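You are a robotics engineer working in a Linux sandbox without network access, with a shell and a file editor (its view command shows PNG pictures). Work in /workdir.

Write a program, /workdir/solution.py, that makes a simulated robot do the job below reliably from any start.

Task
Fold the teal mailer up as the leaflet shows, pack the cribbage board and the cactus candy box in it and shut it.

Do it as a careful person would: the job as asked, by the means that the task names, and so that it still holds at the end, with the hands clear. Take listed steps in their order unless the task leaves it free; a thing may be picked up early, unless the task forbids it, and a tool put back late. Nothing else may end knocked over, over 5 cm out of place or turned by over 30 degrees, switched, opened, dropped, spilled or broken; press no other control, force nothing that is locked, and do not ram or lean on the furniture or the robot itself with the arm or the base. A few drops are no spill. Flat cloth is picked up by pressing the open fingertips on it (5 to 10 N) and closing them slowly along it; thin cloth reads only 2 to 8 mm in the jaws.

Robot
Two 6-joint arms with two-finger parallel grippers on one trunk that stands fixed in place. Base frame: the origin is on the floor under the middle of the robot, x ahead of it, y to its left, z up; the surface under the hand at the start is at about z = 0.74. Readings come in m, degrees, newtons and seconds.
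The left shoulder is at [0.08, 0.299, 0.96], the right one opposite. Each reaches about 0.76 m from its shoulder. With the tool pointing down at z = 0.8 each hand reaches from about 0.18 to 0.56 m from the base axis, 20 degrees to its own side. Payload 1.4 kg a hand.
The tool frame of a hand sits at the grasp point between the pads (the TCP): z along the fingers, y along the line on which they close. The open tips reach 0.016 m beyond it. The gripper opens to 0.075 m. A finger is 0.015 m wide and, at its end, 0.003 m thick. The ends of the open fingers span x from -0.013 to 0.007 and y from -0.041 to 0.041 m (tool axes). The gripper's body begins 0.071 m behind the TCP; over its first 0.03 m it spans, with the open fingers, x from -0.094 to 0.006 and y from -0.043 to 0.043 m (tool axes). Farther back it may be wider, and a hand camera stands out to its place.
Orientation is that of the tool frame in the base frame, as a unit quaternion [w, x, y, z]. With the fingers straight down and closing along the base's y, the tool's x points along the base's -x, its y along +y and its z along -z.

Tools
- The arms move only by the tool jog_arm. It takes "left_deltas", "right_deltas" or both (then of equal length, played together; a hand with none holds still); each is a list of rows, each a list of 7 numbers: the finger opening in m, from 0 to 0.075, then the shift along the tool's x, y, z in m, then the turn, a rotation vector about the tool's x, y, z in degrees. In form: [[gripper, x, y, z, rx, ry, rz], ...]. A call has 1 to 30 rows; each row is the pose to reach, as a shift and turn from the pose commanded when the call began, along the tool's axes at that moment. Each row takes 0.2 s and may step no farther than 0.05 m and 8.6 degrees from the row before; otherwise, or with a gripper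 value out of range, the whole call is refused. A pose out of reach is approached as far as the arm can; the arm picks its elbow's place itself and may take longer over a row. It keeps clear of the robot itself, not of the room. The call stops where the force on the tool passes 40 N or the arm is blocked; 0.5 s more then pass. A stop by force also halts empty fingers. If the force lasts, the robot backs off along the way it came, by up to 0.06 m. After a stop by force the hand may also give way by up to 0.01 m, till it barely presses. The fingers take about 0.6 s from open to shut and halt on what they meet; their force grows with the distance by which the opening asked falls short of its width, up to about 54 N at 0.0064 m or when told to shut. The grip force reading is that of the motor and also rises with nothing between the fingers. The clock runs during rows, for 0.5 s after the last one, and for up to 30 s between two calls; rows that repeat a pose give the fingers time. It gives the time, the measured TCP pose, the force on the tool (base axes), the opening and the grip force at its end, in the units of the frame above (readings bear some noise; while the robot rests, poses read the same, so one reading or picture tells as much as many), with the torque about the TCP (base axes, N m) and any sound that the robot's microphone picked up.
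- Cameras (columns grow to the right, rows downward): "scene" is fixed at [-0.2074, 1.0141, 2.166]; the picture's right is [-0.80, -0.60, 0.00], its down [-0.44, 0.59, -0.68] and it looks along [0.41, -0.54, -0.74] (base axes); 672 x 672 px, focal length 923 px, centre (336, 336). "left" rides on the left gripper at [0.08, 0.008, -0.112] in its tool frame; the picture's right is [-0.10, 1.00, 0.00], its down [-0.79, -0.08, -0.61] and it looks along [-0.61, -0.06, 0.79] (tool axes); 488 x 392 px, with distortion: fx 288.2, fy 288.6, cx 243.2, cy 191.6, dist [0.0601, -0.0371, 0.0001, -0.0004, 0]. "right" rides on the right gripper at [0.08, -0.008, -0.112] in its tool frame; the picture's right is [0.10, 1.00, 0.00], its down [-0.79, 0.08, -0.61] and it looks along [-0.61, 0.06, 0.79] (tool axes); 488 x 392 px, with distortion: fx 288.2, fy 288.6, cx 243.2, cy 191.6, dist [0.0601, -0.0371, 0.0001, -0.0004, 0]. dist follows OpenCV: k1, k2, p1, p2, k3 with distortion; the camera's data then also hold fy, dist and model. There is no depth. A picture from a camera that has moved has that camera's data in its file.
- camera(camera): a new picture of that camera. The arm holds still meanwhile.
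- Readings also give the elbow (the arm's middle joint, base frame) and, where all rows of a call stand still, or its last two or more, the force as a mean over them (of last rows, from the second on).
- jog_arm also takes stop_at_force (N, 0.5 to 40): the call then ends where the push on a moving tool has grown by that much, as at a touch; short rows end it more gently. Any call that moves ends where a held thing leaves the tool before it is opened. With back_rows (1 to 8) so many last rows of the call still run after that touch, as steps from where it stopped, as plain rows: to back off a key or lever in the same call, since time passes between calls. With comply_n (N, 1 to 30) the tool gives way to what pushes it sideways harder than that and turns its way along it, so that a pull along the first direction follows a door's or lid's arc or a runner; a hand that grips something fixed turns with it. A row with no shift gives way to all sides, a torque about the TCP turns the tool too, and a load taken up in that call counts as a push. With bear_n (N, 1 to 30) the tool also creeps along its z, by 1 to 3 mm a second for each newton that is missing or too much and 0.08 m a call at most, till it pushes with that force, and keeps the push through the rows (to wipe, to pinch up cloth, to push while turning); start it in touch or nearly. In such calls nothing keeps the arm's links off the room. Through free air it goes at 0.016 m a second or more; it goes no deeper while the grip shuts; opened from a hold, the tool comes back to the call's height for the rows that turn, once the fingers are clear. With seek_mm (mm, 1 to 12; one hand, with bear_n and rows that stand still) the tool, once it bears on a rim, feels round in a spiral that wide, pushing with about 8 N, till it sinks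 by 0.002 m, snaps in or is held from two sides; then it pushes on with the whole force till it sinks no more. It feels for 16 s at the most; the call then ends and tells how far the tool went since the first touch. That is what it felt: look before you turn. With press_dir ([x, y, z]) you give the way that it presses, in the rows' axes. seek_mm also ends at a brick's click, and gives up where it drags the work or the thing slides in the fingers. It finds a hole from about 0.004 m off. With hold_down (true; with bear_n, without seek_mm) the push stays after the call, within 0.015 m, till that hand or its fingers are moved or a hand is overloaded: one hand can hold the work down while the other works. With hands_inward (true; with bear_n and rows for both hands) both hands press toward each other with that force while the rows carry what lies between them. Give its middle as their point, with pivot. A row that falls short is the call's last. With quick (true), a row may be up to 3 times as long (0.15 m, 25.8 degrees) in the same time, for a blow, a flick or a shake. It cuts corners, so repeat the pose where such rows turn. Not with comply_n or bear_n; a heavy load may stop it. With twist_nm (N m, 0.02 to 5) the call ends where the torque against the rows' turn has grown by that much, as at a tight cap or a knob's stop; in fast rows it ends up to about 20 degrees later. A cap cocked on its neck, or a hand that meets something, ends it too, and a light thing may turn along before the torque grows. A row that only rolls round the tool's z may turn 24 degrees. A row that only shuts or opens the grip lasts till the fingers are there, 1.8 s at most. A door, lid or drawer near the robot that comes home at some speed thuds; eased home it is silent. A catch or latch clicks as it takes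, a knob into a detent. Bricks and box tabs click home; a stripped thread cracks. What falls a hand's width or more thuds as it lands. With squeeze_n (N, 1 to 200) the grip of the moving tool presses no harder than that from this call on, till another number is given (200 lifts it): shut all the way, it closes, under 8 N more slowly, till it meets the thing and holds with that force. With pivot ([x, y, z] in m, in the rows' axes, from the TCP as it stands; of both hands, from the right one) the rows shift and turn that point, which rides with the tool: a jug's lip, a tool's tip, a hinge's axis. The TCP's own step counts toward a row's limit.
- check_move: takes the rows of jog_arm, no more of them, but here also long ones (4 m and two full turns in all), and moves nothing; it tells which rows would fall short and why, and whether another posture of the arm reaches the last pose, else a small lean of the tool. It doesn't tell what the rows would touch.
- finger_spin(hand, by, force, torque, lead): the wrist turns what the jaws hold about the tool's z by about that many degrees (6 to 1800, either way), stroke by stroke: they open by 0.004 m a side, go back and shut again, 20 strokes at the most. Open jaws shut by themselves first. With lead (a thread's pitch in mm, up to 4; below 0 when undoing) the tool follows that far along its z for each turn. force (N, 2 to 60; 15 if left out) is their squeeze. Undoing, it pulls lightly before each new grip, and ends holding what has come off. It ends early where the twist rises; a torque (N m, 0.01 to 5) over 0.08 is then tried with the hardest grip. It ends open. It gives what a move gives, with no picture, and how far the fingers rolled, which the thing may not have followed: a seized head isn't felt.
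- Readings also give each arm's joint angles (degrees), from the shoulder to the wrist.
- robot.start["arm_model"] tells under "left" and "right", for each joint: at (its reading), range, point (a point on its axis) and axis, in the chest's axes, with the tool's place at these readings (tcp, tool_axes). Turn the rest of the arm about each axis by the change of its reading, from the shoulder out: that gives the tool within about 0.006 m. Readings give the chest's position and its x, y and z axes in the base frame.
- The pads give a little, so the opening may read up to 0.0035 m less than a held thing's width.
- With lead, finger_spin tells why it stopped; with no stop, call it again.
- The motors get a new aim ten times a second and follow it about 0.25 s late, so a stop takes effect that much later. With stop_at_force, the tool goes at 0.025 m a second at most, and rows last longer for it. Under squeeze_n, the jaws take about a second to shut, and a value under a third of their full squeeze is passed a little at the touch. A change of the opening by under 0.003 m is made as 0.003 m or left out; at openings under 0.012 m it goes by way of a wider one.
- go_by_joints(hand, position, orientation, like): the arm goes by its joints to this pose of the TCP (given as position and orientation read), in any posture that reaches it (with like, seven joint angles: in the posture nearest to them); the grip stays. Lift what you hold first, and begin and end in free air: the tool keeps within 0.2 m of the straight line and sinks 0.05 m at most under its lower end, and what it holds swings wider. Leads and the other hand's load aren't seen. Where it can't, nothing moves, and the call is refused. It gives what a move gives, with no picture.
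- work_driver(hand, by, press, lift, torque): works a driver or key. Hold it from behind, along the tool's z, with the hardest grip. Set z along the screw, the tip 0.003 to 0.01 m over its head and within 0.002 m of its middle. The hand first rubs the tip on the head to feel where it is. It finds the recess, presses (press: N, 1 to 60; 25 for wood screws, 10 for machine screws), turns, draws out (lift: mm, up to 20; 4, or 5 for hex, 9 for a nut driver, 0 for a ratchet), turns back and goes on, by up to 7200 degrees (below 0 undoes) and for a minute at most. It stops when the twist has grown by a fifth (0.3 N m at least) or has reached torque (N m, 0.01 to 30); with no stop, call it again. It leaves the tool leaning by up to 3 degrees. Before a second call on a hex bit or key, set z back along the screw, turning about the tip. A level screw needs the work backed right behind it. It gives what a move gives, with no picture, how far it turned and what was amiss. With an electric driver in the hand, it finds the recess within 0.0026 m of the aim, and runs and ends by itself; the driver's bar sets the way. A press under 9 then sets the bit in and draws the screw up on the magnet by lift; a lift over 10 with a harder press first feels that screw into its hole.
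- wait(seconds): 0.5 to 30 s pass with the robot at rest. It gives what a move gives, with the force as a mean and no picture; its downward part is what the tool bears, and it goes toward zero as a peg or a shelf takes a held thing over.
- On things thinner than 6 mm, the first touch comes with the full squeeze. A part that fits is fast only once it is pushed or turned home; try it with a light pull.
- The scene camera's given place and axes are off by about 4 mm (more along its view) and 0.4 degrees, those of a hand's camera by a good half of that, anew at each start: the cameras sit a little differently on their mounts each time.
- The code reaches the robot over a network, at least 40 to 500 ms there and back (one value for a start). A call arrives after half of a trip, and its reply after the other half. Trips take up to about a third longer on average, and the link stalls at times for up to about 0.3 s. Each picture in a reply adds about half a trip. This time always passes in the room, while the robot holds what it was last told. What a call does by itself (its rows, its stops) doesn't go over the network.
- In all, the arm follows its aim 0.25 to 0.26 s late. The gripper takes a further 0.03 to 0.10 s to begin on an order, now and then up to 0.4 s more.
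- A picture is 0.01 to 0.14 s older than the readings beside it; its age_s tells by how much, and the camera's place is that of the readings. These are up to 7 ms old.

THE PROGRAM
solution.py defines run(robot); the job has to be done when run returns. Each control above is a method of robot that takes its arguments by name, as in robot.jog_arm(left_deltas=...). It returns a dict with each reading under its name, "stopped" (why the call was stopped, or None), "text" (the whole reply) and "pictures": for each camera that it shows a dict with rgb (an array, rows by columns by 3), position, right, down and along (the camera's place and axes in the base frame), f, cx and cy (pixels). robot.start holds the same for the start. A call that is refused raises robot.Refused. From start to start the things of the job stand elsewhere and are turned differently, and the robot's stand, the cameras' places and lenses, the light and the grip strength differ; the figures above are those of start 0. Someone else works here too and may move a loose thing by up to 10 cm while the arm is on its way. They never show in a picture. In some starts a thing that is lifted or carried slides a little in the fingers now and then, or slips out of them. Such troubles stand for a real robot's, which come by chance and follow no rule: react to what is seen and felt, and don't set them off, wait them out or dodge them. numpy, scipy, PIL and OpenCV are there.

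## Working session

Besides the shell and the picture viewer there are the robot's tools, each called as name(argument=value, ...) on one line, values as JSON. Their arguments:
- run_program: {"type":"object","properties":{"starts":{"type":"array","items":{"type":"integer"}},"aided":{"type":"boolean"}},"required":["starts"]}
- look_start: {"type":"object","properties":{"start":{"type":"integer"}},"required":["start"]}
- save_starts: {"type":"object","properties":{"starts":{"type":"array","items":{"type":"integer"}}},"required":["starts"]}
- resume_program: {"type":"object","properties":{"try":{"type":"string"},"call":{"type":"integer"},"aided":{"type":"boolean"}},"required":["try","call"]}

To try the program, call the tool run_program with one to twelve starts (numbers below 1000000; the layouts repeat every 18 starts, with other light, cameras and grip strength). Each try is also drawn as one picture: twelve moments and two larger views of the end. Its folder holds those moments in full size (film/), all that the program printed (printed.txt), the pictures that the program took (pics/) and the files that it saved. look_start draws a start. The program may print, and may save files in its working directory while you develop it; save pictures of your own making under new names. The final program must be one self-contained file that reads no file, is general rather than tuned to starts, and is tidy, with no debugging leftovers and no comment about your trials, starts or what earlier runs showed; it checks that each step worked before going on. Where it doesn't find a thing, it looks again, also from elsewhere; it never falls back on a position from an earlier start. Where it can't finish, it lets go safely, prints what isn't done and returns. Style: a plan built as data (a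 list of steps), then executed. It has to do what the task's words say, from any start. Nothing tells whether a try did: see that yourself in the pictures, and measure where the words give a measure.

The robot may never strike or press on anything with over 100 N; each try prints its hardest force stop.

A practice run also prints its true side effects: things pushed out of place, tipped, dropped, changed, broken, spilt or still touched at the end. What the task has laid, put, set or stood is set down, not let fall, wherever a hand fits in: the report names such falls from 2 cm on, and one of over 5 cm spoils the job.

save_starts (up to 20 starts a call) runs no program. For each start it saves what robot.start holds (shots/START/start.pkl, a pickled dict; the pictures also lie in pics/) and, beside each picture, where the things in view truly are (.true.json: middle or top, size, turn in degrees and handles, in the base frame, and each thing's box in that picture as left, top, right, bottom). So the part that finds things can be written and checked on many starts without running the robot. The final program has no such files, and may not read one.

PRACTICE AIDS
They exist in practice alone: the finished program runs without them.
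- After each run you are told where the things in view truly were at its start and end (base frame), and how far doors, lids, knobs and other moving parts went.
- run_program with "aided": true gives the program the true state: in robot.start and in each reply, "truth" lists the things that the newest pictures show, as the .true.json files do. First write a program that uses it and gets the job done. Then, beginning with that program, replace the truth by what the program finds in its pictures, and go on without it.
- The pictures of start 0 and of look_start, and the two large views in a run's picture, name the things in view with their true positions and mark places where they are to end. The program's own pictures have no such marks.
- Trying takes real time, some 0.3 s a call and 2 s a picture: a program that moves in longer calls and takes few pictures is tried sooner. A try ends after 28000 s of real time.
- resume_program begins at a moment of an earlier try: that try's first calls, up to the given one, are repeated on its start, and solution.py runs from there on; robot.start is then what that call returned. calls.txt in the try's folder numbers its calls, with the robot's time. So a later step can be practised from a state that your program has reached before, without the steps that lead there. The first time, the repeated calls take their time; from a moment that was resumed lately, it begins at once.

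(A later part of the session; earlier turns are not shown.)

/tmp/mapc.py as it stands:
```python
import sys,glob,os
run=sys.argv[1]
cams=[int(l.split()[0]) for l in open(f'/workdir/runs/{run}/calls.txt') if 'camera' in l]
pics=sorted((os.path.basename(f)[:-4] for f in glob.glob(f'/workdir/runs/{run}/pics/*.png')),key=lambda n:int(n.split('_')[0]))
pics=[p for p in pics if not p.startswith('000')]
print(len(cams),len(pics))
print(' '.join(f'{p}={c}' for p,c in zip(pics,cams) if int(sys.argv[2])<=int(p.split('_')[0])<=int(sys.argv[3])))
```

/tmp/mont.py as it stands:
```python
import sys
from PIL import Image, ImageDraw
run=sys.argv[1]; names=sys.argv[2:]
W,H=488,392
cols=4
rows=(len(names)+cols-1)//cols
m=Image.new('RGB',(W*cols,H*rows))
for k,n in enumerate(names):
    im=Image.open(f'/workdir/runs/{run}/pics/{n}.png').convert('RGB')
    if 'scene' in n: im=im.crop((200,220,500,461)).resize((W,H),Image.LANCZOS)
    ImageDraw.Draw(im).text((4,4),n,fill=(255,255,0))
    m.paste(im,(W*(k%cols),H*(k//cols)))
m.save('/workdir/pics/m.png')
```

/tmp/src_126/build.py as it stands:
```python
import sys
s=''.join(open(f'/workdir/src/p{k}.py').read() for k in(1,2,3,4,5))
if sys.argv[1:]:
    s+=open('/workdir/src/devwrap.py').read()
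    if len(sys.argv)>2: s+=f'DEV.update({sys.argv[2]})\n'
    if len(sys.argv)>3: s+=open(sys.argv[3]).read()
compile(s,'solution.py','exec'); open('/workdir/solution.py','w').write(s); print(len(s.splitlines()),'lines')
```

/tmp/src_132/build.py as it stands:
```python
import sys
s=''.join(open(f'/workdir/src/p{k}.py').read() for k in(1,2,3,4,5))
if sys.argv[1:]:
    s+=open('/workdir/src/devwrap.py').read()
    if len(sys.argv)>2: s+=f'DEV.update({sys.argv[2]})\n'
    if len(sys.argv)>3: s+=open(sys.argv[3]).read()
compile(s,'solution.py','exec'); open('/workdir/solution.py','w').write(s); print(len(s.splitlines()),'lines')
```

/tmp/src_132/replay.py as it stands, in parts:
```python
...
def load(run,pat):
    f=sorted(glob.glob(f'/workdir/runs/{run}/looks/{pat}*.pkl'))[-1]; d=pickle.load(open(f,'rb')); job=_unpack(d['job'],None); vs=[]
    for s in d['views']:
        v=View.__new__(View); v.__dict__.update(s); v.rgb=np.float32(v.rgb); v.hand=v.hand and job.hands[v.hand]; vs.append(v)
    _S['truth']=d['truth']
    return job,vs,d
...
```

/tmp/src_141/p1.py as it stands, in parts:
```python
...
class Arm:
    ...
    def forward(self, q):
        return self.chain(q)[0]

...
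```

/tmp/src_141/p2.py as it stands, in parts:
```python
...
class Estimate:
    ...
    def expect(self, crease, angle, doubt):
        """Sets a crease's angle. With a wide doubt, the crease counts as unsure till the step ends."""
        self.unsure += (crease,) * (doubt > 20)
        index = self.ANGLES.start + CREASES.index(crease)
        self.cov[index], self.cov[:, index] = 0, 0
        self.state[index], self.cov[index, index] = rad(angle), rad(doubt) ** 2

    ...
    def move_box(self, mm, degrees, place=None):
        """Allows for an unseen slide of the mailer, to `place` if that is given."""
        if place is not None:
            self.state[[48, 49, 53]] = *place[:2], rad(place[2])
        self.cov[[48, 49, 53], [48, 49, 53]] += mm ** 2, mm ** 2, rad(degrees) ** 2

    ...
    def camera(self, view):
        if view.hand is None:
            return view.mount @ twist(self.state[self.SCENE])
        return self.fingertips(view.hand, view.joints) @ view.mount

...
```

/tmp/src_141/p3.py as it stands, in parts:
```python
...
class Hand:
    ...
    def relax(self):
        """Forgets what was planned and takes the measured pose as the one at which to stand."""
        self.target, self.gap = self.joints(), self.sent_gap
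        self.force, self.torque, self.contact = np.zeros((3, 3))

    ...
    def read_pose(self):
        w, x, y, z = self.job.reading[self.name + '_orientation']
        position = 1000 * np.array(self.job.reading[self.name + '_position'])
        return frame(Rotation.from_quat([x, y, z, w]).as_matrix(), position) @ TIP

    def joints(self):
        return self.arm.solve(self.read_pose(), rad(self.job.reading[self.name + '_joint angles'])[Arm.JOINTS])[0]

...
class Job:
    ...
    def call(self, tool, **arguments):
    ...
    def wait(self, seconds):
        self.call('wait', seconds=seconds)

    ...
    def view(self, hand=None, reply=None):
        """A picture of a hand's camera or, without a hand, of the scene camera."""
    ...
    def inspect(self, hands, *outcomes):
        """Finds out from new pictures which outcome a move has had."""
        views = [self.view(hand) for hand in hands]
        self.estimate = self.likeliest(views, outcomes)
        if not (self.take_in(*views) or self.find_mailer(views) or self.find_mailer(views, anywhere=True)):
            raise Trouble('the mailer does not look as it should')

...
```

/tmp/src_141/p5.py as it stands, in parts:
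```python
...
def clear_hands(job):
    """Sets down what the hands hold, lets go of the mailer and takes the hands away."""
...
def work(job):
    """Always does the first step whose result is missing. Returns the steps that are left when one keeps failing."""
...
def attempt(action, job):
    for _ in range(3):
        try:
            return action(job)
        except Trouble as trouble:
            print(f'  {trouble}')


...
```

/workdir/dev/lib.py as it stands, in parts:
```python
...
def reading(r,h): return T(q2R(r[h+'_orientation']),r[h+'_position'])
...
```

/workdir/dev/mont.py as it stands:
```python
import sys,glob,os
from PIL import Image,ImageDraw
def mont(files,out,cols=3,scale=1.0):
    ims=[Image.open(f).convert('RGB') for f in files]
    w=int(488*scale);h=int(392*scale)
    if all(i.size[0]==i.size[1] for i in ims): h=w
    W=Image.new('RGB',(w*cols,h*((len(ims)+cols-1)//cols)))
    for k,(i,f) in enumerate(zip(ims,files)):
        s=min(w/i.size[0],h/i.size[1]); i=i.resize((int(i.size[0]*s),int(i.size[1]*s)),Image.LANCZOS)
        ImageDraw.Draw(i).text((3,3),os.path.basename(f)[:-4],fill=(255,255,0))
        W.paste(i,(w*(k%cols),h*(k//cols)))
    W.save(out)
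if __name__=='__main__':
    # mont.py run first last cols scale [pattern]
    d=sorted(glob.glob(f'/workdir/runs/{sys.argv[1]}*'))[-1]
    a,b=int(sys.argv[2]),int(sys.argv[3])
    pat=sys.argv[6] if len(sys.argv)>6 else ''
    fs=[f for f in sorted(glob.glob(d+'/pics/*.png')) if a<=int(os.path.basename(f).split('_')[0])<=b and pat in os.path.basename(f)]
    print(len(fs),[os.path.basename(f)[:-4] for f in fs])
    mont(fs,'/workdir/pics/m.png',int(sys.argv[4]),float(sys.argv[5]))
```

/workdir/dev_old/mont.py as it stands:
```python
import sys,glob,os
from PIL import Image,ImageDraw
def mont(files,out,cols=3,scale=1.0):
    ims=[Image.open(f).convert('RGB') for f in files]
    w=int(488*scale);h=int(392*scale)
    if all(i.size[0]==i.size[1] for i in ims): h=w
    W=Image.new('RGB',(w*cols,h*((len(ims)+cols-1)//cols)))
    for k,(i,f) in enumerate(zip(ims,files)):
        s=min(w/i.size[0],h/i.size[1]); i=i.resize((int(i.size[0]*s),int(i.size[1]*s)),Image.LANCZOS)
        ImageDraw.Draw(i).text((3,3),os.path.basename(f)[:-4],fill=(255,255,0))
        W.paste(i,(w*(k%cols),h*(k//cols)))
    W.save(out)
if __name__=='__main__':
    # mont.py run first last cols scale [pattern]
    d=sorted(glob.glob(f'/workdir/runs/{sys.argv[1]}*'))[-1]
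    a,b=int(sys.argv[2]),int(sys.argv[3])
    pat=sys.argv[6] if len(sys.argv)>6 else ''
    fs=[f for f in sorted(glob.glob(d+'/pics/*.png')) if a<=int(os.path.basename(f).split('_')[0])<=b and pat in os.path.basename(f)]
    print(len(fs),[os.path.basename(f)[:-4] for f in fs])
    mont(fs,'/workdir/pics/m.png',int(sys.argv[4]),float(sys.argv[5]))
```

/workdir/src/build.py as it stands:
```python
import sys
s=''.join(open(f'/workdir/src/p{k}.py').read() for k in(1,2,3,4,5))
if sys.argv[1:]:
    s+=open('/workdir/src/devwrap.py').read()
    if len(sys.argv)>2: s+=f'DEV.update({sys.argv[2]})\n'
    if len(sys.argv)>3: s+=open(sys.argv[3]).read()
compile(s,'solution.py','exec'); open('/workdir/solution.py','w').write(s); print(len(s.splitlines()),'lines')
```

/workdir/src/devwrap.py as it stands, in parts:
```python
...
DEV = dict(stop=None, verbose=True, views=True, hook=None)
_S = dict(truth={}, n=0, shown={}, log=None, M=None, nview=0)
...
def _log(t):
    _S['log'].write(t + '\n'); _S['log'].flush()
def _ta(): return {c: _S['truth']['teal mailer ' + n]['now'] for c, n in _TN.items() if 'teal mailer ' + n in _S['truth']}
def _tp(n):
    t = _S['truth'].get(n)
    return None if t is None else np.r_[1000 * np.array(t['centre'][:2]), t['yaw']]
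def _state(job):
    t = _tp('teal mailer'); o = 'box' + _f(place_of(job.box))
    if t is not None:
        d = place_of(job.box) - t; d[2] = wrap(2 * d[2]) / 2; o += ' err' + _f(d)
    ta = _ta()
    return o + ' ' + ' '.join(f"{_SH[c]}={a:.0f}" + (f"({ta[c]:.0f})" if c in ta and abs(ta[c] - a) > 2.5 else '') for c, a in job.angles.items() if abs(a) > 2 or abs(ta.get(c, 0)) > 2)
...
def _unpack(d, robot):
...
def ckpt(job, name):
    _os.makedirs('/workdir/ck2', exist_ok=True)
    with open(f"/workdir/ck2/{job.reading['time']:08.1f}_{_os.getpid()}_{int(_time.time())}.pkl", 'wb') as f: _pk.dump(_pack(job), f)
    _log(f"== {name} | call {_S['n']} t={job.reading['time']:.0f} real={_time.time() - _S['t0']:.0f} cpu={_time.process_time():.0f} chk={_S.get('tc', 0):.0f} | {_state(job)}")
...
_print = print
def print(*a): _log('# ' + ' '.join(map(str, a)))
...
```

```bash
cd /workdir; cat > src/h_adopt.py <<'E'
_run0 = run
def run(robot):
    _S['log'] = open('log.txt', 'w'); _S['t0'] = _time.time()
    job = _unpack(_pk.load(open(_glob.glob('/workdir/ck2/' + DEV['adopt'] + '*')[0], 'rb')), robot)
    _S['n'] = DEV['n']
    try:
        job.wait(.5)
        for hand in job.hands.values():
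            if hand.opening < 5 and hand.opening > 1:
                job.call('jog_arm', **{hand.name + '_deltas': [[.03, 0, 0, z, 0, 0, 0] for z in (0, 0, 0, 0, -.02, -.045, -.07)]})
            job.call('go_by_joints', hand=hand.name, position=job.reading[hand.name + '_position'], orientation=job.reading[hand.name + '_orientation'])
            job.wait(.5)
        for hand in job.hands.values():
            hand.sent, hand.sent_gap, hand.grip = hand.read_pose(), hand.opening, None
            hand.sent = hand.arm.forward(hand.joints() + hand.sag); hand.relax()
        job.view()
        job.estimate.fixed = DEV.get('fixed', ()); job.done -= DEV.get('undo', set()); job.done |= DEV.get('do', set())
        for c, a in _ta().items():
            if c not in job.estimate.fixed: job.estimate.expect(c, a, 3)
        job.estimate.move_box(5, 2, _tp('teal mailer'))
        _log(_state(job) + str(job.done))
        clear_hands(job); job.inspect((job.left, job.right, None), {})
        left = work(job); attempt(clear_hands, job); ckpt(job, 'END')
        _print('not done: ' + left[0].name if left else 'DONE')
    except _Stop: _print('stopped')
    except Exception: _log(_tb.format_exc()); _print(_tb.format_exc()[-600:])
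    _print(_state(job))
E
python3 src/build.py dev "halt=3, stop='fold the left back ear in', adopt='000618.6_22345', n=589, undo={('tab seated',1)}" src/h_adopt.py; sed -n 585,592p runs/141_start208/calls.txt
```

```text
2576 lines
585 676.4 s camera
586 676.7 s camera
587 676.9 s camera
588 680.9 s check_move
589 685.0 s jog_arm
590 686.3 s check_move
591 687.4 s jog_arm
592 687.5 s check_move
```

resume_program(try="141_start208", call=589, aided=true)

```text
start 208: the program ran to its end; ended at 885 s after 181 calls; force stops 2, the hardest at 40 N; side effects: prize box left back ear is still touched; picture: runs/143_start208/film.png
truly, at the start (base frame, m): teal mailer middle [0.47, 0.033, 0.741], turned 47.0 degrees; cribbage board middle [0.316, 0.357, 0.748], turned -155.0 degrees; teal mailer inside top [0.467, 0.036, 0.743], turned 47.0 degrees; cactus candy box middle [0.323, -0.207, 0.749], turned 82.0 degrees; teal mailer left inner wall middle [0.342, -0.105, 0.741], turned to -0.0 degrees (shut 90.0, open 0.0); teal mailer left wall top middle [0.365, -0.08, 0.741], turned to -0.0 degrees (shut 90.0, open 0.0); teal mailer left outer wall middle [0.388, -0.055, 0.741], turned to -0.0 degrees (shut 90.0, open 0.0); teal mailer left back ear middle [0.337, 0.01, 0.741], turned to 0.0 degrees (shut 90.0, open 0.0); teal mailer left front ear middle [0.457, -0.101, 0.741], turned to -0.0 degrees (shut 90.0, open 0.0); teal mailer left lid wing middle [0.281, 0.071, 0.741], turned to 0.0 degrees (shut 90.0, open 0.0); teal mailer front wall middle [0.53, -0.023, 0.741], turned to 0.0 degrees (shut 90.0, open 0.0); teal mailer back wall middle [0.408, 0.09, 0.741], turned to -0.0 degrees (shut 90.0, open 0.0); mailer leaflet middle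 [0.579, -0.329, 0.873], turned -84.0 degrees; teal mailer lid middle [0.349, 0.145, 0.741], turned to -0.0 degrees (shut 90.0, open 0.0); teal mailer tuck flap middle [0.291, 0.198, 0.741], turned to -0.0 degrees (shut 90.0, open 0.0); teal mailer right back ear middle [0.482, 0.168, 0.741], turned to 0.0 degrees (shut 90.0, open 0.0)
truly, at the end (base frame, m): teal mailer middle [0.41, 0.077, 0.741], turned -101.0 degrees; cribbage board middle [0.338, 0.409, 0.748], turned 180.0 degrees; teal mailer inside top [0.414, 0.076, 0.743], turned -101.0 degrees; cactus candy box middle [0.306, -0.41, 0.749], turned -1.0 degrees; teal mailer left back ear middle [0.485, 0.172, 0.771], turned to -0.6 degrees (shut 90.0, open 0.0); teal mailer left lid wing middle [0.491, 0.163, 0.854], turned to 0.9 degrees (shut 90.0, open 0.0); teal mailer left outer wall middle [0.433, 0.195, 0.742], turned to 0.8 degrees (shut 90.0, open 0.0); teal mailer right lid wing middle [0.453, -0.033, 0.854], turned to 2.3 degrees (shut 90.0, open 0.0); teal mailer left wall top middle [0.439, 0.229, 0.743], turned to 1.3 degrees (shut 90.0, open 0.0); teal mailer right front ear middle [0.362, -0.001, 0.774], turned to 87.5 degrees (shut 90.0, open 0.0); teal mailer right inner wall middle [0.385, -0.052, 0.785], turned to 64.7 degrees (shut 90.0, open 0.0); teal mailer right back ear middle [0.425, -0.014, 0.774], turned to 85.3 degrees (shut 90.0, open 0.0); teal mailer left inner wall middle [0.446, 0.262, 0.744], turned to 1.2 degrees (shut 90.0, open 0.0); teal mailer lid middle [0.473, 0.065, 0.854], turned to 0.4 degrees (shut 90.0, open 0.0); teal mailer left front ear middle [0.376, 0.193, 0.771], turned to -0.8 degrees (shut 90.0, open 0.0); teal mailer back wall middle [0.464, 0.067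, 0.773], turned to 83.5 degrees (shut 90.0, open 0.0)
truly, parts that move: teal mailer left inner wall turns from 90 (shut) to 0 (open) degrees: -0 at the start, -0.1 to 1.2 on the way, 1.2 at the end; teal mailer left wall top turns from 90 (shut) to 0 (open) degrees: -0 at the start, -0 to 3.4 on the way, 1.3 at the end; teal mailer left outer wall turns from 90 (shut) to 0 (open) degrees: -0 at the start, -0 to 2.8 on the way, 0.8 at the end; teal mailer left back ear turns from 90 (shut) to 0 (open) degrees: 0 at the start, -3 to 16.1 on the way, -0.6 at the end; teal mailer left front ear turns from 90 (shut) to 0 (open) degrees: -0 at the start, -10.7 to 0.4 on the way, -0.8 at the end; teal mailer left lid wing turns from 90 (shut) to 0 (open) degrees: 0 at the start, 0 to 1.3 on the way, 0.9 at the end; teal mailer front wall turns from 90 (shut) to 0 (open) degrees: 0 at the start, 0 to 141.6 on the way, 84 at the end; teal mailer back wall turns from 90 (shut) to 0 (open) degrees: -0 at the start, -0.1 to 138.5 on the way, 83.5 at the end
stopped
box[404 78 -101] err[-6 1 -0] fr=82 ba=82 lbe=8(-1) rfe=77(88) rbe=83(85) ro=45(13) rt=45(55) ri=45(65) rw=2
```

```bash
cd /workdir; ./sm 143; W=175 ./lg 143_start208 | grep -v "held thing" | head -110
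```

```text
143_start208 t=843 real=148 cpu=39 rRsw611 b637 [!639 the mailer is not where it was] +660 [!718 the finger has missed the side flap] +738 [!769 the finger has missed the side flap]
box[397 68 -104] err[0 0 0] fr=84 ba=81 rbe=88 rt=81 ri=63 rw=2{('back', 38), 'survey', ('back', 70), ('cribbage board', 'aside'), ('right front ear', 76), ('front', 40), ('fr
  CHECK1 {'stopped': 'None', 'text': 'every row is in reach', 'every row is in reach': '', 'truth': "[{'name': 'teal mailer', 'centre': [0.397, 0.068, 0.741], 'size': [0.176, 
598 clear_hands |l[-140 41 78] e[-1 0 0] F[0 -1 0] g30.1/0 M[397 68 -104 0] fr=84 ba=81 rbe=88 rt=81 ri=63
600 clear_hands |l[-140 41 76] e[0 0 -1] F[0 2 1] g55.1/0 
602 clear_hands |l[-170 39 140] e[0 -1 -1] F[0 0 -1] g55.1/0 
604 clear_hands |r[396 -13 191] e[0 -2 1] F[0 -1 -1] g25.7/0 
606 rest |l[-207 -165 191] e[2 -2 1] F[-1 0 0] g55.1/0 rt=53
608 rest |r[392 -15 191] e[-1 -3 1] F[1 0 -1] g25.7/0 
611 LOOK lrs 229/276 l[0 4 1] r[-1 2 0] box[394 68 -104] err[-3 0 0] fr=81(84) ba=85(81) li=-4(0) lt=2 li=2 rbe=88 ro=87(90) rt=81(53) ri=63 rw=2
  inspect  229/276
== roll the right side wall over | call 611 t=704 real=12 cpu=3 chk=1 | box[394 68 -104] err[-3 0 0] fr=81(84) ba=85(81) li=-4(0) lt=2 li=2 rbe=88 ro=87(90) rt=81(53) ri=63 rw
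  free strain 0.73
613 take_hold |l[-144 60 94] e[-3 0 0] F[-1 1 1] g30.1/0 
614 LOOK l 131/135 l[0 2 0] box[393 68 -104] err[-4 0 0] fr=82 ba=81 rbe=88 ro=81(90) rt=81(53) ri=63 rw=4
616 take_hold |l[-134 64 82] e[0 0 1] F[1 -1 0] g30.1/0 
618 take_hold |l[-111 52 38] e[-2 -1 -1] F[-1 1 0] g30.1/0 
620 take_hold |l[-109 53 38] e[0 -1 -1] F[0 0 0] g30.1/0 
622 take_hold |l[-108 52 38] e[1 -1 0] F[0 0 0] g2.2/51 ba=86
  place [405 49 -102] usual (380, 50, -88) strain 0.00
624 carry |l[-40 51 0] e[0 0 0] F[-1 2 2] g2.2/51 
626 carry |l[-27 63 0] e[-1 -3 -1] F[-1 2 3] g2.2/51 M[404 53 -104 0] 
627 LOOK l 45/55 l[2 2 0] box[401 54 -104] err[-3 1 0] fr=82 ba=89 rbe=88 ro=81(90) rt=81(53) ri=63 rw=4
629 station |l[-40 52 -3] e[-2 -4 -3] F[-1 1 6] g2.2/50 
631 lean_back_wall |l[-40 51 -3] e[-3 -5 -3] F[1 -2 4] g2.2/51 ba=83
633 raise_bent_side |r[117 -48 106] e[-2 2 5] F[0 1 1] g64.6/0 ro=51
634 LOOK r 143/224 r[0 0 1] box[401 54 -103] err[-3 1 1] fr=82 ba=83 rbe=88 ro=86(51) rt=78(53) ri=63 rw=2
636 raise_bent_side |r[100 -25 27] e[36 -9 -31] F[6 -2 2] g65.2/3 M[407 77 -117 0] lbe=16 rfe=87 rbe=85 ro=0 rt=83 ri=58
637 LOOK r BAD 71/155 r[0 0 0] box[401 54 -103] err[-6 -23 14] fr=82 ba=83 lbe=0(16) rbe=88(85) ro=90(-0) rt=60(83) ri=35(58) rw=2
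639 LOOK rls 210/287 l[1 -8 0] r[5 4 -2] box[403 79 -116] err[-4 2 1] fr=81(84) ba=85 lfe=3(-1) lbe=-0(16) rbe=88(85) ro=92(-0) rt=60(83) ri=35(58) rw=3
TROUBLE the mailer is not where it was
#   the mailer is not where it was
643 clear_hands |r[106 -3 34] e[2 -1 -2] F[2 0 3] g65.2/3 rt=74 ri=68
645 clear_hands |r[104 -3 35] e[0 -1 -1] F[2 0 1] g75.1/0 rt=59
647 clear_hands |r[133 -31 96] e[-7 -3 6] F[0 0 0] g75.1/0 ro=12 rt=56
649 clear_hands |l[-40 63 0] e[-1 2 4] F[1 -2 0] g2.2/51 M[413 67 -111 1] lbe=10
651 let_go |l[-40 63 0] e[-1 2 4] F[2 -2 0] g30.1/0 lbe=4
653 let_go |l[-70 56 59] e[2 -2 2] F[1 -2 -1] g30.1/0 
655 rest |l[-138 -241 123] e[1 -1 0] F[1 1 0] g30.1/0 
657 rest |r[374 59 189] e[-1 0 -2] F[-1 0 -2] g75.1/0 
660 LOOK lrs 250/301 l[-29 8 0] r[-4 -52 1] box[409 68 -110] err[-3 1 1] fr=80(83) ba=81 lbe=1(4) rbe=83 ro=12 rt=38(56) ri=83(65) rw=3
  inspect ro0>0 rt0>0 ri0>0 185/342 | ro0>11 rt45>38 ri45>79 248/299 | ro0>11 rt90>38 ri90>83 249/301 | ro30>30 rt0>0 ri0>0 186/309 | ro30>11 rt45>38 ri45>80 248/299 | ro30>12
== roll the right side wall over | call 660 t=755 real=67 cpu=20 chk=9 | box[409 68 -110] err[-3 1 1] fr=80(83) ba=81 lbe=1(4) rbe=83 ro=12 rt=38(56) ri=83(65) rw=3
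  free strain 118.91
662 rest |r[372 9 190] e[0 -1 0] F[-1 0 0] g75.1/0 
664 take_hold |l[-78 -71 94] e[-1 -3 -1] F[1 -1 0] g30.1/0 
665 LOOK l 112/131 l[1 -5 0] box[413 67 -111] err[1 0 0] fr=82 ba=84(81) li=-3(0) lbe=1(4) rfe=87 rbe=82(85) ro=12 rt=38(56) ri=82(65) rw=3
667 take_hold |l[-69 -65 82] e[0 -2 -1] F[0 0 1] g30.1/0 
669 take_hold |l[-39 -57 44] e[1 0 1] F[0 1 0] g30.1/0 
671 take_hold |l[-40 -58 41] e[0 -1 -2] F[0 0 0] g30.1/0 
673 take_hold |l[-40 -58 41] e[0 -1 -2] F[1 -1 0] g2.5/51 ba=80 ri=65
  place [379 51 -88] usual (380, 50, -88) strain 0.00
675 carry |l[-40 -53 -2] e[0 -2 -2] F[-1 -1 2] g2.5/51 
677 carry |l[9 -90 -1] e[0 -1 -1] F[-1 2 1] g2.5/51 M[383 51 -89 0] fr=90 ba=76
678 LOOK l 60/79 l[0 0 -1] box[379 52 -88] err[-4 1 1] fr=90 ba=79 lbe=1(4) rfe=87 rbe=79(85) ro=12 rt=41(56) ri=86(65) rw=3
680 let_go |l[-40 -53 -1] e[0 -1 -1] F[-1 0 0] g2.5/51 
682 let_go |l[-41 -52 -1] e[-1 -1 -1] F[0 0 0] g29.5/0 fr=85
684 let_go |l[-81 -51 57] e[-1 0 0] F[0 0 0] g29.5/0 
685 LOOK l 108/133 l[2 -1 -1] box[380 54 -88] err[-3 3 1] fr=84 ba=77 lbe=7 rfe=86 rbe=82(85) ro=12 rt=43(56) ri=88(65) rw=3
687 rest |l[-259 -107 155] e[1 0 1] F[0 0 -1] g29.5/0 
689 take_hold |l[-144 72 94] e[-2 -1 1] F[-1 1 1] g29.5/0 
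690 LOOK l 109/115 l[-3 1 0] box[379 52 -88] err[-4 1 1] fr=84 ba=76 lbe=7 rfe=86 rbe=82(85) ro=12 rt=43(55) ri=88(65) rw=3
692 take_hold |l[-134 70 79] e[0 -1 0] F[-1 0 0] g29.5/0 
694 take_hold |l[-110 56 38] e[-1 -1 -1] F[0 0 0] g29.5/0 
696 take_hold |l[-108 56 37] e[1 0 -1] F[0 1 0] g29.5/0 
698 take_hold |l[-108 55 37] e[1 -1 -2] F[0 0 -1] g2.2/51 ba=82 lbe=2
  place [405 51 -102] usual (380, 50, -88) strain 0.00
700 carry |l[-39 50 -2] e[1 -2 -2] F[-1 -2 2] g2.2/51 
702 carry |l[-26 79 -2] e[-2 -6 -2] F[0 -2 1] g2.2/50 M[401 53 -103 0] ba=89
703 LOOK l 50/54 l[2 6 0] box[398 54 -103] err[-3 1 0] fr=84 ba=89 lbe=7(1) rfe=86 rbe=82(85) ro=12 rt=43(55) ri=88(65) rw=2
705 station |l[-40 51 -4] e[-2 -7 -4] F[-1 0 4] g2.2/51 
707 raise_flat_side |r[247 6 62] e[-2 2 0] F[0 0 2] 
708 LOOK r 173/218 r[-1 2 0] box[397 54 -103] err[-4 1 0] fr=83 ba=87 lbe=7(1) li=2 rfe=86 rbe=82(85) ro=12 rt=24(55) ri=96(65) rw=3
710 raise_flat_side |l[-41 57 9] e[-2 -2 3] F[1 -1 2] g2.2/51 |r[235 5 22] e[-1 1 -1] F[0 0 1] M[407 50 -102 7] lo=3 lt=3
712 raise_flat_side |r[194 -2 5] e[-1 -6 -2] F[0 -1 0] 
714 raise_flat_side |l[-40 58 -4] e[-2 -1 -4] F[-2 1 6] g2.2/51 M[409 49 -101 0] 
716 lean_back_wall |l[-40 57 -4] e[-2 -2 -3] F[1 -1 5] g2.2/52 ba=84
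718 raise_flat_side |r[72 -5 112] e[-5 -1 5] F[0 0 0] 
TROUBLE the finger has missed the side flap
#   the finger has missed the side flap
721 clear_hands |r[69 -4 116] e[-4 1 4] F[0 0 0] 
723 clear_hands |r[69 -4 116] e[-4 1 4] F[1 0 0] 
725 clear_hands |r[111 -34 164] e[-1 1 3] F[-2 0 0] 
727 clear_hands |l[-39 57 -2] e[1 0 2] F[0 -2 1] g2.2/52 
729 let_go |l[-39 57 -1] e[1 0 3] F[1 -1 1] g30.1/0 ba=81
731 let_go |l[-74 63 56] e[0 0 -1] F[0 0 -1] g30.1/0 
733 rest |l[-214 -204 123] e[2 -3 0] F[0 1 0] g30.1/0 
735 rest |r[379 -21 190] e[0 2 -1] F[0 -1 0] 
738 LOOK lrs 351/385 l[-9 -2 0] r[-4 -22 0] box[404 50 -101] err[-4 1 0] fr=82 ba=81 lbe=7(3) li=2 rfe=77(88) rbe=83(85) ro=12 rt=38(55) ri=82(65) rw=2
  inspect ro0>0 rt0>0 ri0>0 258/407 | ro0>12 rt45>38 ri45>82 351/384 | ro0>11 rt90>53 ri90>69 313/358 | ro30>30 rt0>0 ri0>0 258/407 | ro30>12 rt45>38 ri45>82 351/385 | ro30>11
== roll the right side wall over | call 738 t=843 real=148 cpu=39 chk=22 | box[404 50 -101] err[-4 1 0] fr=82 ba=81 lbe=7(3) li=2 rfe=77(88) rbe=83(85) ro=12 rt=38(55) ri=82(6
  free strain 0.06
740 take_hold |l[-144 67 94] e[-2 1 0] F[0 1 1] g30.1/0 
741 LOOK l 97/119 l[-1 -1 -2] box[404 50 -101] err[-4 1 0] fr=82 ba=81 lbe=8(3) li=2 rfe=77(88) rbe=83(85) ro=12 rt=38(55) ri=82(65) rw=2
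743 take_hold |l[-135 65 82] e[-1 0 1] F[-1 0 1] g30.1/0 
745 take_hold |l[-109 51 35] e[0 -3 -3] F[-1 2 -1] g30.1/0 
747 take_hold |l[-108 53 37] e[1 -1 -1] F[0 1 -1] g30.1/0 
749 take_hold |l[-108 53 37] e[1 0 -1] F[0 2 0] g2.2/51 M[406 51 -103 0] ba=86
  place [404 79 -102] usual (380, 50, -88) strain 0.00
751 carry |l[-40 51 -2] e[0 0 -2] F[-1 1 1] g2.2/51 
753 carry |l[-67 45 -2] e[1 -1 -2] F[0 1 1] g2.2/51 M[407 74 -101 0] ba=89
754 LOOK l 42/48 l[0 1 1] box[404 78 -101] err[-3 4 0] fr=82 ba=90 lbe=8(-1) rfe=77(88) rbe=83(85) ro=12 rt=38(55) ri=82(65) rw=2
756 station |l[-41 50 -4] e[-1 -2 -4] F[1 2 3] g2.2/51 
758 raise_flat_side |r[248 4 62] e[0 0 -1] F[0 0 1] 
759 LOOK r 146/179 r[-1 2 0] box[404 78 -101] err[-3 4 0] fr=82 ba=89 lbe=8(-1) rfe=77(88) rbe=83(85) ro=12 rt=37(55) ri=82(65) rw=2
761 raise_flat_side |l[-42 52 8] e[-2 0 2] F[1 -1 1] g2.2/51 |r[235 4 23] e[-1 0 1] F[0 0 1] M[411 77 -101 7] lbe=-1
763 raise_flat_side |r[195 3 7] e[0 -1 0] F[1 -1 0] 
765 raise_flat_side |l[-42 52 -4] e[-2 0 -5] F[0 1 4] g2.2/51 M[410 77 -101 0] 
767 lean_back_wall |l[-42 50 -4] e[-2 -2 -5] F[0 -2 3] g2.2/51 ba=84
769 raise_flat_side |r[73 -4 112] e[-5 0 5] F[1 0 0] 
TROUBLE the finger has missed the side flap
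```

```bash
cd /workdir; sed -i "s/        job.estimate.move_box(5, 2, _tp('teal mailer'))/        for c, a in DEV.get('angles', {}).items(): job.estimate.expect(c, a, 3)\n        job.estimate.move_box(5, 2, _tp('teal mailer'))/" src/h_adopt.py
python3 src/build.py dev "halt=3, stop='fold the left back ear in', adopt='000618.6_22345', n=589, undo={('tab seated',1)}, angles={'right outer':51,'right top':53,'right inner':63,'right front ear':88}" src/h_adopt.py
```

```text
2577 lines
```

resume_program(try="141_start208", call=589, aided=true)

```text
start 208: the program ran to its end; ended at 803 s after 103 calls; force stops 0; side effects: prize box left back ear is still touched; picture: runs/144_start208/film.png
truly, at the start (base frame, m): teal mailer middle [0.47, 0.033, 0.741], turned 47.0 degrees; cribbage board middle [0.316, 0.357, 0.748], turned -155.0 degrees; teal mailer inside top [0.467, 0.036, 0.743], turned 47.0 degrees; cactus candy box middle [0.323, -0.207, 0.749], turned 82.0 degrees; teal mailer left inner wall middle [0.342, -0.105, 0.741], turned to -0.0 degrees (shut 90.0, open 0.0); teal mailer left wall top middle [0.365, -0.08, 0.741], turned to -0.0 degrees (shut 90.0, open 0.0); teal mailer left outer wall middle [0.388, -0.055, 0.741], turned to -0.0 degrees (shut 90.0, open 0.0); teal mailer left back ear middle [0.337, 0.01, 0.741], turned to 0.0 degrees (shut 90.0, open 0.0); teal mailer left front ear middle [0.457, -0.101, 0.741], turned to -0.0 degrees (shut 90.0, open 0.0); teal mailer left lid wing middle [0.281, 0.071, 0.741], turned to 0.0 degrees (shut 90.0, open 0.0); teal mailer front wall middle [0.53, -0.023, 0.741], turned to 0.0 degrees (shut 90.0, open 0.0); teal mailer back wall middle [0.408, 0.09, 0.741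], turned to -0.0 degrees (shut 90.0, open 0.0); mailer leaflet middle [0.579, -0.329, 0.873], turned -84.0 degrees; teal mailer lid middle [0.349, 0.145, 0.741], turned to -0.0 degrees (shut 90.0, open 0.0); teal mailer tuck flap middle [0.291, 0.198, 0.741], turned to -0.0 degrees (shut 90.0, open 0.0); teal mailer right back ear middle [0.482, 0.168, 0.741], turned to 0.0 degrees (shut 90.0, open 0.0)
truly, at the end (base frame, m): teal mailer middle [0.402, 0.054, 0.742], turned -106.0 degrees; cribbage board middle [0.338, 0.409, 0.748], turned 180.0 degrees; cactus candy box middle [0.306, -0.41, 0.749], turned -1.0 degrees; teal mailer left back ear middle [0.479, 0.144, 0.772], turned to 3.3 degrees (shut 90.0, open 0.0); teal mailer left outer wall middle [0.435, 0.169, 0.742], turned to 0.2 degrees (shut 90.0, open 0.0); teal mailer left lid wing middle [0.476, 0.137, 0.854], turned to 0.9 degrees (shut 90.0, open 0.0); teal mailer left wall top middle [0.444, 0.203, 0.742], turned to 0.9 degrees (shut 90.0, open 0.0); teal mailer left inner wall middle [0.453, 0.236, 0.743], turned to 0.9 degrees (shut 90.0, open 0.0); teal mailer left front ear middle [0.381, 0.172, 0.772], turned to -0.9 degrees (shut 90.0, open 0.0); teal mailer back wall middle [0.451, 0.04, 0.773], turned to 91.1 degrees (shut 90.0, open 0.0); teal mailer lid middle [0.45, 0.041, 0.854], turned to 0.4 degrees (shut 90.0, open 0.0); teal mailer front wall middle [0.352, 0.068, 0.773], turned to 88.5 degrees (shut 90.0, open 0.0); teal mailer right wall top middle [0.379, -0.028, 0.804], turned to 91.5 degrees (shut 90.0, open 0.0); teal mailer right outer wall middle [0.378, -0.031, 0.773], turned to 89.6 degrees (shut 90.0, open 0.0); teal mailer right lid wing middle [0.422, -0.055,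 0.854], turned to 2.3 degrees (shut 90.0, open 0.0); mailer leaflet middle [0.579, -0.329, 0.873], turned -84.0 degrees
truly, parts that move: teal mailer left inner wall turns from 90 (shut) to 0 (open) degrees: -0 at the start, -0 to 1 on the way, 0.9 at the end; teal mailer left wall top turns from 90 (shut) to 0 (open) degrees: -0 at the start, -0 to 1.1 on the way, 0.9 at the end; teal mailer left outer wall turns from 90 (shut) to 0 (open) degrees: -0 at the start, -0 to 0.6 on the way, 0.2 at the end; teal mailer left back ear turns from 90 (shut) to 0 (open) degrees: 0 at the start, 0 to 5.6 on the way, 3.3 at the end; teal mailer left front ear turns from 90 (shut) to 0 (open) degrees: -0 at the start, -0.9 to -0 on the way, -0.9 at the end; teal mailer left lid wing turns from 90 (shut) to 0 (open) degrees: 0 at the start, 0 to 1 on the way, 0.9 at the end; teal mailer front wall turns from 90 (shut) to 0 (open) degrees: 0 at the start, 0 to 88.5 on the way, 88.5 at the end; teal mailer back wall turns from 90 (shut) to 0 (open) degrees: -0 at the start, -0 to 91.5 on the way, 91.1 at the end
stopped
box[399 56 -105] err[-3 2 1] fr=88 ba=89 li=3(0) lbe=1 rfe=90 rbe=90 ro=89 rt=88(92) ri=91(88) rw=3
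```

```bash
cd /workdir; ./sm 144; W=175 ./lg 144_start208 620 680 | grep -v "held thing" | head -60
```

```text
144_start208 t=803 real=133 cpu=21 rRsw611 pRt667 <click676> fLbe692
620 take_hold |l[-110 53 37] e[-1 0 -1] F[-1 2 0] g30.1/0 
622 take_hold |l[-109 53 38] e[0 0 -1] F[0 2 0] g2.2/50 ba=86
  place [405 49 -102] usual (380, 50, -88) strain 0.00
624 carry |l[-40 52 -1] e[0 0 -1] F[-1 1 1] g2.2/50 
626 carry |l[-27 63 -2] e[-1 -4 -2] F[-1 -1 2] g2.2/51 M[400 55 -107 0] lbe=4
627 LOOK l 46/54 l[1 2 0] box[397 55 -106] err[-3 0 1] fr=82 ba=89 lbe=2 rfe=88 rbe=88 ro=44(90) rt=52 ri=62 rw=3
629 station |l[-41 54 -4] e[-2 -5 -4] F[-2 1 5] g2.2/50 
631 lean_back_wall |l[-41 53 -5] e[-2 -5 -4] F[0 -1 5] g2.2/51 ba=83
633 raise_bent_side |r[152 -50 97] e[2 0 -4] F[0 0 1] g64.6/0 ro=51
634 LOOK r 179/220 r[-1 2 2] box[396 56 -106] err[-5 1 1] fr=83 ba=83 lfe=2(-1) lbe=3 rfe=87 rbe=88 ro=51 rt=55 ri=60 rw=4
636 raise_bent_side |r[75 -15 50] e[11 1 -8] F[3 -1 0] g65.0/1 ro=70 rt=49
637 LOOK r 129/184 r[0 -4 -1] box[398 55 -105] err[-3 0 2] fr=80(84) ba=82 lfe=2(-1) lbe=2 rfe=88(90) rbe=88 ro=70 rt=73(49) ri=41(65) rw=5(2)
639 roll_side |r[45 -20 47] e[5 -5 -6] F[1 1 0] g48.2/0 ro=84 rt=55 ri=74
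641 roll_side |r[42 -14 28] e[3 -6 -5] F[1 -1 1] g48.2/0 ro=86 rt=61 ri=79
643 roll_side |r[43 -10 14] e[4 -7 -6] F[1 0 0] g48.2/0 rt=64
645 lean_back_wall |l[-42 55 -4] e[-4 -3 -4] F[-2 2 3] g2.2/51 ba=91
647 roll_side |r[76 -6 16] e[3 -3 -4] F[0 0 -1] g32.6/1 rt=72 ri=86
648 LOOK r 31/61 r[-2 -2 -1] box[399 53 -106] err[-1 -3 1] fr=80(84) ba=89 lfe=2(-1) lbe=2(5) rfe=88 rbe=88 rt=85(72) ri=68(86) rw=6(2)
650 roll_side |r[82 -5 17] e[1 -2 -3] F[-1 0 0] g16.6/1 ri=100
652 rock_side |r[83 -3 20] e[-1 0 0] F[-1 0 -1] g13.9/0 ri=109
654 rock_side |r[85 -3 20] e[1 0 0] F[0 -1 0] g8.8/18 rt=69
656 rock_side |r[87 -9 3] e[2 -6 -3] F[0 0 9] g9.9/0 M[403 54 -106 0] rt=79 ri=101
658 rock_side |r[86 -7 6] e[2 -4 0] F[1 -1 0] g9.9/1 
660 rock_side |r[83 -4 7] e[-2 -1 1] F[1 0 1] g25.9/0 
662 rock_side |r[83 -25 115] e[-1 -1 0] F[0 0 -2] g25.9/0 
665 LOOK rls 258/331 l[5 2 1] r[3 -1 1] box[399 56 -105] err[-4 2 1] fr=83 ba=89 li=3(0) lbe=1 rfe=88 rbe=88 rt=75(79) ri=105(100) rw=3
  inspect ro90>89 rt75>75 ri105>105 254/331 | ro52>69 rt50>50 ri62>62 247/364 | ro20>20 rt3>3 ri3>3 193/418
667 rest |r[382 -9 190] e[0 1 0] F[1 0 1] g25.9/0 
== press the right tab home | call 667 t=773 real=93 cpu=16 chk=17 | box[399 56 -105] err[-4 2 1] fr=83 ba=89 li=3(0) lbe=1 rfe=88 rbe=88 rt=75(79) ri=105(100) rw=3
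669 press_tab |r[78 -1 105] e[-2 0 0] F[-1 0 0] 
672 LOOK rls 272/320 l[0 0 0] r[-2 -2 0] box[399 56 -105] err[-4 2 0] fr=84 ba=90 li=3 lbe=1 rbe=88 rt=75(79) ri=105(100) rw=3
  inspect ro90>89 rt75>75 ri105>105 272/320 | ro52>72 rt50>50 ri62>62 258/326 | ro20>20 rt3>3 ri3>3 172/399
674 press_tab |r[80 0 80] e[0 0 0] F[0 0 0] 
676 press_tab |r[79 1 69] e[-1 1 1] F[1 0 0] 
  ! {'heard': 'click'}
678 press_tab |r[79 -2 63] e[-1 -2 -5] F[-2 1 14] rt=91 ri=89
680 press_tab |r[79 1 109] e[-1 1 -1] F[1 0 0] 
```

```bash
cd /workdir; sed -n 604,632p runs/141_start208/calls.txt | tr '\n' ';'; python3 /tmp/mapc.py 141_start208 700 910; python3 /tmp/mont.py 141_start208 639_left 677_left 723_left 771_left 777_right 788_right 836_right 843_right; ls runs/144_start208/pics | grep png | tr '\n' ' '
```

```text
604 698.7 s camera;605 700.1 s check_move;606 702.2 s jog_arm;607 702.4 s check_move;608 703.6 s jog_arm;609 703.8 s check_move;610 705.1 s jog_arm;611 705.2 s check_move;612 706.7 s jog_arm;613 706.8 s check_move;614 708.9 s jog_arm;615 709.1 s camera;616 710.3 s check_move;617 712.3 s jog_arm;618 712.5 s check_move;619 714.4 s jog_arm;620 714.5 s check_move;621 717.2 s jog_arm;622 717.4 s check_move;623 720.4 s jog_arm;624 720.6 s check_move;625 722.2 s jog_arm;626 722.4 s check_move;627 723.9 s jog_arm;628 724.0 s check_move;629 725.9 s jog_arm;630 726.0 s camera;631 726.3 s camera;632 726.5 s camera;144 144
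706_right=660 722_right=675 723_left=676 724_scene=677 731_left=684 738_right=691 741_right=694 752_right=705 770_right=722 771_left=723 772_scene=724 777_right=729 778_left=730 779_scene=731 788_right=740 789_left=741 790_scene=742 797_left=749 804_right=756 807_right=759 818_right=770 836_right=787 837_left=788 838_scene=789 843_right=794 844_left=795 845_scene=796 854_right=805 855_left=806 856_scene=807 863_left=814 870_right=821 873_right=824 884_right=835 885_left=836 886_scene=837 901_right=852 902_left=853 903_scene=854
647_scene.png 660_left.png 661_right.png 662_scene.png 665_left.png 678_left.png 685_right.png 688_right.png 700_right.png 715_right.png 716_left.png 717_scene.png 722_right.png 723_left.png 724_scene.png 733_right.png 742_right.png 
```

View /workdir/pics/m.png

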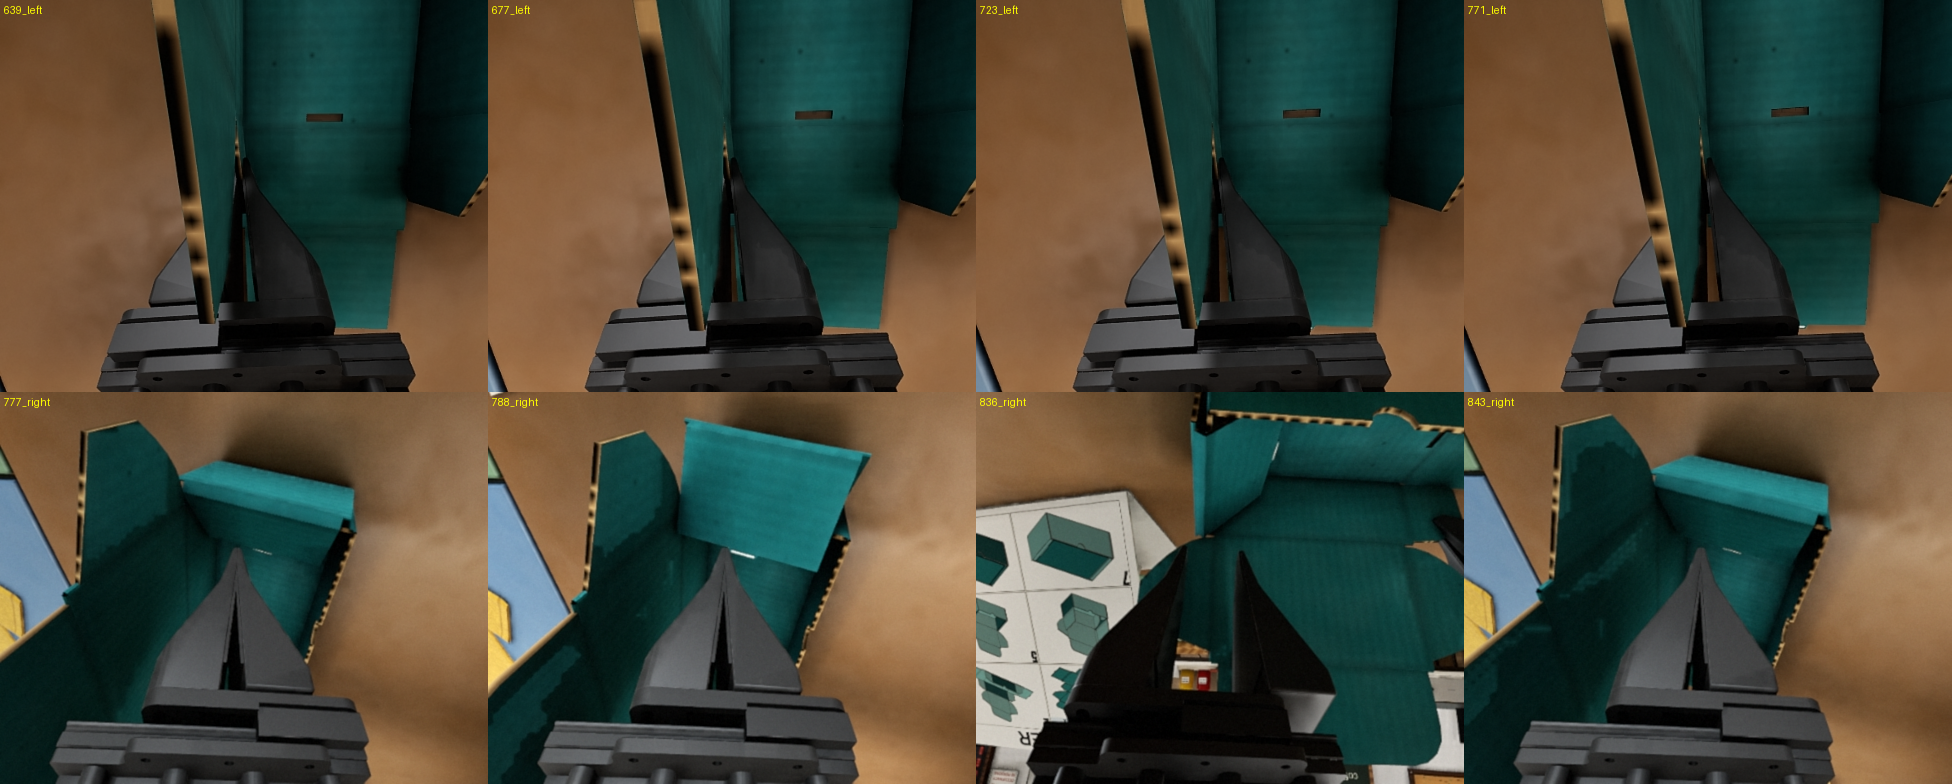

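```bash
cd /workdir; cat > solution.py <<'E'
import json
def run(robot):
    T={}
    r=robot.start
    print({k:v for k,v in r.items() if k.startswith(('left','right'))})
    for c in ('scene','left','right'):
        for t in robot.camera(camera=c)['truth']: T[t['name']]=t
    print({n[12:]:t.get('now') for n,t in T.items() if 'now' in t}); print(T.get('teal mailer'))
E
```

```text
(no output)
```

resume_program(try="141_start208", call=623, aided=true)

```text
start 208: the program ran to its end; ended at 721 s after 3 calls; force stops 0; side effects: prize box is still touched; prize box left back ear is still touched; prize box right side is still touched; prize box right inner is still touched; picture: runs/145_start208/film.png
truly, at the start (base frame, m): teal mailer middle [0.47, 0.033, 0.741], turned 47.0 degrees; cribbage board middle [0.316, 0.357, 0.748], turned -155.0 degrees; teal mailer inside top [0.467, 0.036, 0.743], turned 47.0 degrees; cactus candy box middle [0.323, -0.207, 0.749], turned 82.0 degrees; teal mailer left inner wall middle [0.342, -0.105, 0.741], turned to -0.0 degrees (shut 90.0, open 0.0); teal mailer left wall top middle [0.365, -0.08, 0.741], turned to -0.0 degrees (shut 90.0, open 0.0); teal mailer left outer wall middle [0.388, -0.055, 0.741], turned to -0.0 degrees (shut 90.0, open 0.0); teal mailer left back ear middle [0.337, 0.01, 0.741], turned to 0.0 degrees (shut 90.0, open 0.0); teal mailer left front ear middle [0.457, -0.101, 0.741], turned to -0.0 degrees (shut 90.0, open 0.0); teal mailer left lid wing middle [0.281, 0.071, 0.741], turned to 0.0 degrees (shut 90.0, open 0.0); teal mailer front wall middle [0.53, -0.023, 0.741], turned to 0.0 degrees (shut 90.0, open 0.0); teal mailer back wall middle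 [0.408, 0.09, 0.741], turned to -0.0 degrees (shut 90.0, open 0.0); mailer leaflet middle [0.579, -0.329, 0.873], turned -84.0 degrees; teal mailer lid middle [0.349, 0.145, 0.741], turned to -0.0 degrees (shut 90.0, open 0.0); teal mailer tuck flap middle [0.291, 0.198, 0.741], turned to -0.0 degrees (shut 90.0, open 0.0); teal mailer right back ear middle [0.482, 0.168, 0.741], turned to 0.0 degrees (shut 90.0, open 0.0)
truly, at the end (base frame, m): teal mailer middle [0.413, 0.064, 0.741], turned -102.0 degrees; cribbage board middle [0.338, 0.409, 0.748], turned 180.0 degrees; cactus candy box middle [0.306, -0.41, 0.749], turned -1.0 degrees; teal mailer right outer wall middle [0.395, -0.022, 0.773], turned to 90.0 degrees (shut 90.0, open 0.0); teal mailer right front ear middle [0.364, -0.012, 0.774], turned to 89.5 degrees (shut 90.0, open 0.0); teal mailer right inner wall middle [0.396, -0.016, 0.776], turned to 110.5 degrees (shut 90.0, open 0.0); teal mailer left back ear middle [0.482, 0.16, 0.771], turned to 4.3 degrees (shut 90.0, open 0.0); teal mailer right wall top middle [0.395, -0.019, 0.806], turned to 69.4 degrees (shut 90.0, open 0.0); teal mailer left lid wing middle [0.48, 0.153, 0.854], turned to 1.0 degrees (shut 90.0, open 0.0); teal mailer left outer wall middle [0.437, 0.182, 0.742], turned to 0.8 degrees (shut 90.0, open 0.0); teal mailer left wall top middle [0.444, 0.216, 0.742], turned to 1.1 degrees (shut 90.0, open 0.0); teal mailer front wall middle [0.359, 0.076, 0.773], turned to 84.1 degrees (shut 90.0, open 0.0); teal mailer left inner wall middle [0.451, 0.249, 0.744], turned to 1.0 degrees (shut 90.0, open 0.0); teal mailer left front ear middle [0.381, 0.181, 0.771], turned to -0.9 degrees (shut 90.0, open 0.0); teal mailer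 back wall middle [0.462, 0.054, 0.773], turned to 91.3 degrees (shut 90.0, open 0.0); teal mailer right lid wing middle [0.439, -0.043, 0.854], turned to 2.2 degrees (shut 90.0, open 0.0)
truly, parts that move: teal mailer left inner wall turns from 90 (shut) to 0 (open) degrees: -0 at the start, -0 to 1 on the way, 1 at the end; teal mailer left wall top turns from 90 (shut) to 0 (open) degrees: -0 at the start, -0 to 1.1 on the way, 1.1 at the end; teal mailer left outer wall turns from 90 (shut) to 0 (open) degrees: -0 at the start, -0 to 0.8 on the way, 0.8 at the end; teal mailer left back ear turns from 90 (shut) to 0 (open) degrees: 0 at the start, 0 to 5.8 on the way, 4.3 at the end; teal mailer left front ear turns from 90 (shut) to 0 (open) degrees: -0 at the start, -0.9 to -0 on the way, -0.9 at the end; teal mailer left lid wing turns from 90 (shut) to 0 (open) degrees: 0 at the start, 0 to 1 on the way, 1 at the end; teal mailer front wall turns from 90 (shut) to 0 (open) degrees: 0 at the start, 0 to 84.2 on the way, 84.1 at the end; teal mailer back wall turns from 90 (shut) to 0 (open) degrees: -0 at the start, -0 to 91.6 on the way, 91.3 at the end
{'left_position': [0.4836, 0.1706, 0.7914], 'left_orientation': [-0.171, -0.642, 0.726, -0.179], 'left_wrist_force': [1.2, 0.8, 4.5], 'left_mean force': [1.39, -0.62, 4.51], 'left_torque': [-0.05, 0.18, 0.01], 'left_finger_gap': 0.0022, 'left_finger_force': 50.5, 'left_joint angles': [1.5, 50.1, 0.0, 87.2, 43.2, 61.3, 84.3], 'left_elbow': [0.2819, 0.294, 1.129], 'right_position': [0.369, 0.0026, 0.764], 'right_orientation': [0.263, 0.151, 0.953, 0.02], 'right_wrist_force': [0.0, -0.9, 7.1], 'right_mean force': [-0.33, -0.44, 7.69], 'right_torque': [0.04, -0.01, 0.04], 'right_finger_gap': 0.0095, 'right_finger_force':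 2.7, 'right_joint angles': [48.7, 38.1, 0.0, 107.8, 14.7, 114.2, 62.6], 'right_elbow': [0.181, -0.1631, 1.1681], "right joints allow a turn about the tool's z of": [50.0, -190.0]}
{'right outer wall': 90.0, 'right front ear': 89.5, 'right inner wall': 110.5, 'left back ear': 4.3, 'right back ear': 89.5, 'right wall top': 69.4, 'left lid wing': 1.0, 'left outer wall': 0.8, 'left wall top': 1.1, 'front wall': 84.1, 'left inner wall': 1.0, 'left front ear': -0.9, 'back wall': 91.3, 'right lid wing': 2.2}
{'name': 'teal mailer', 'centre': [0.413, 0.064, 0.741], 'size': [0.176, 0.103, 0.003], 'yaw': -102.0, 'tilt': 0, 'foot_top_z': [0.74, 0.743]}
```

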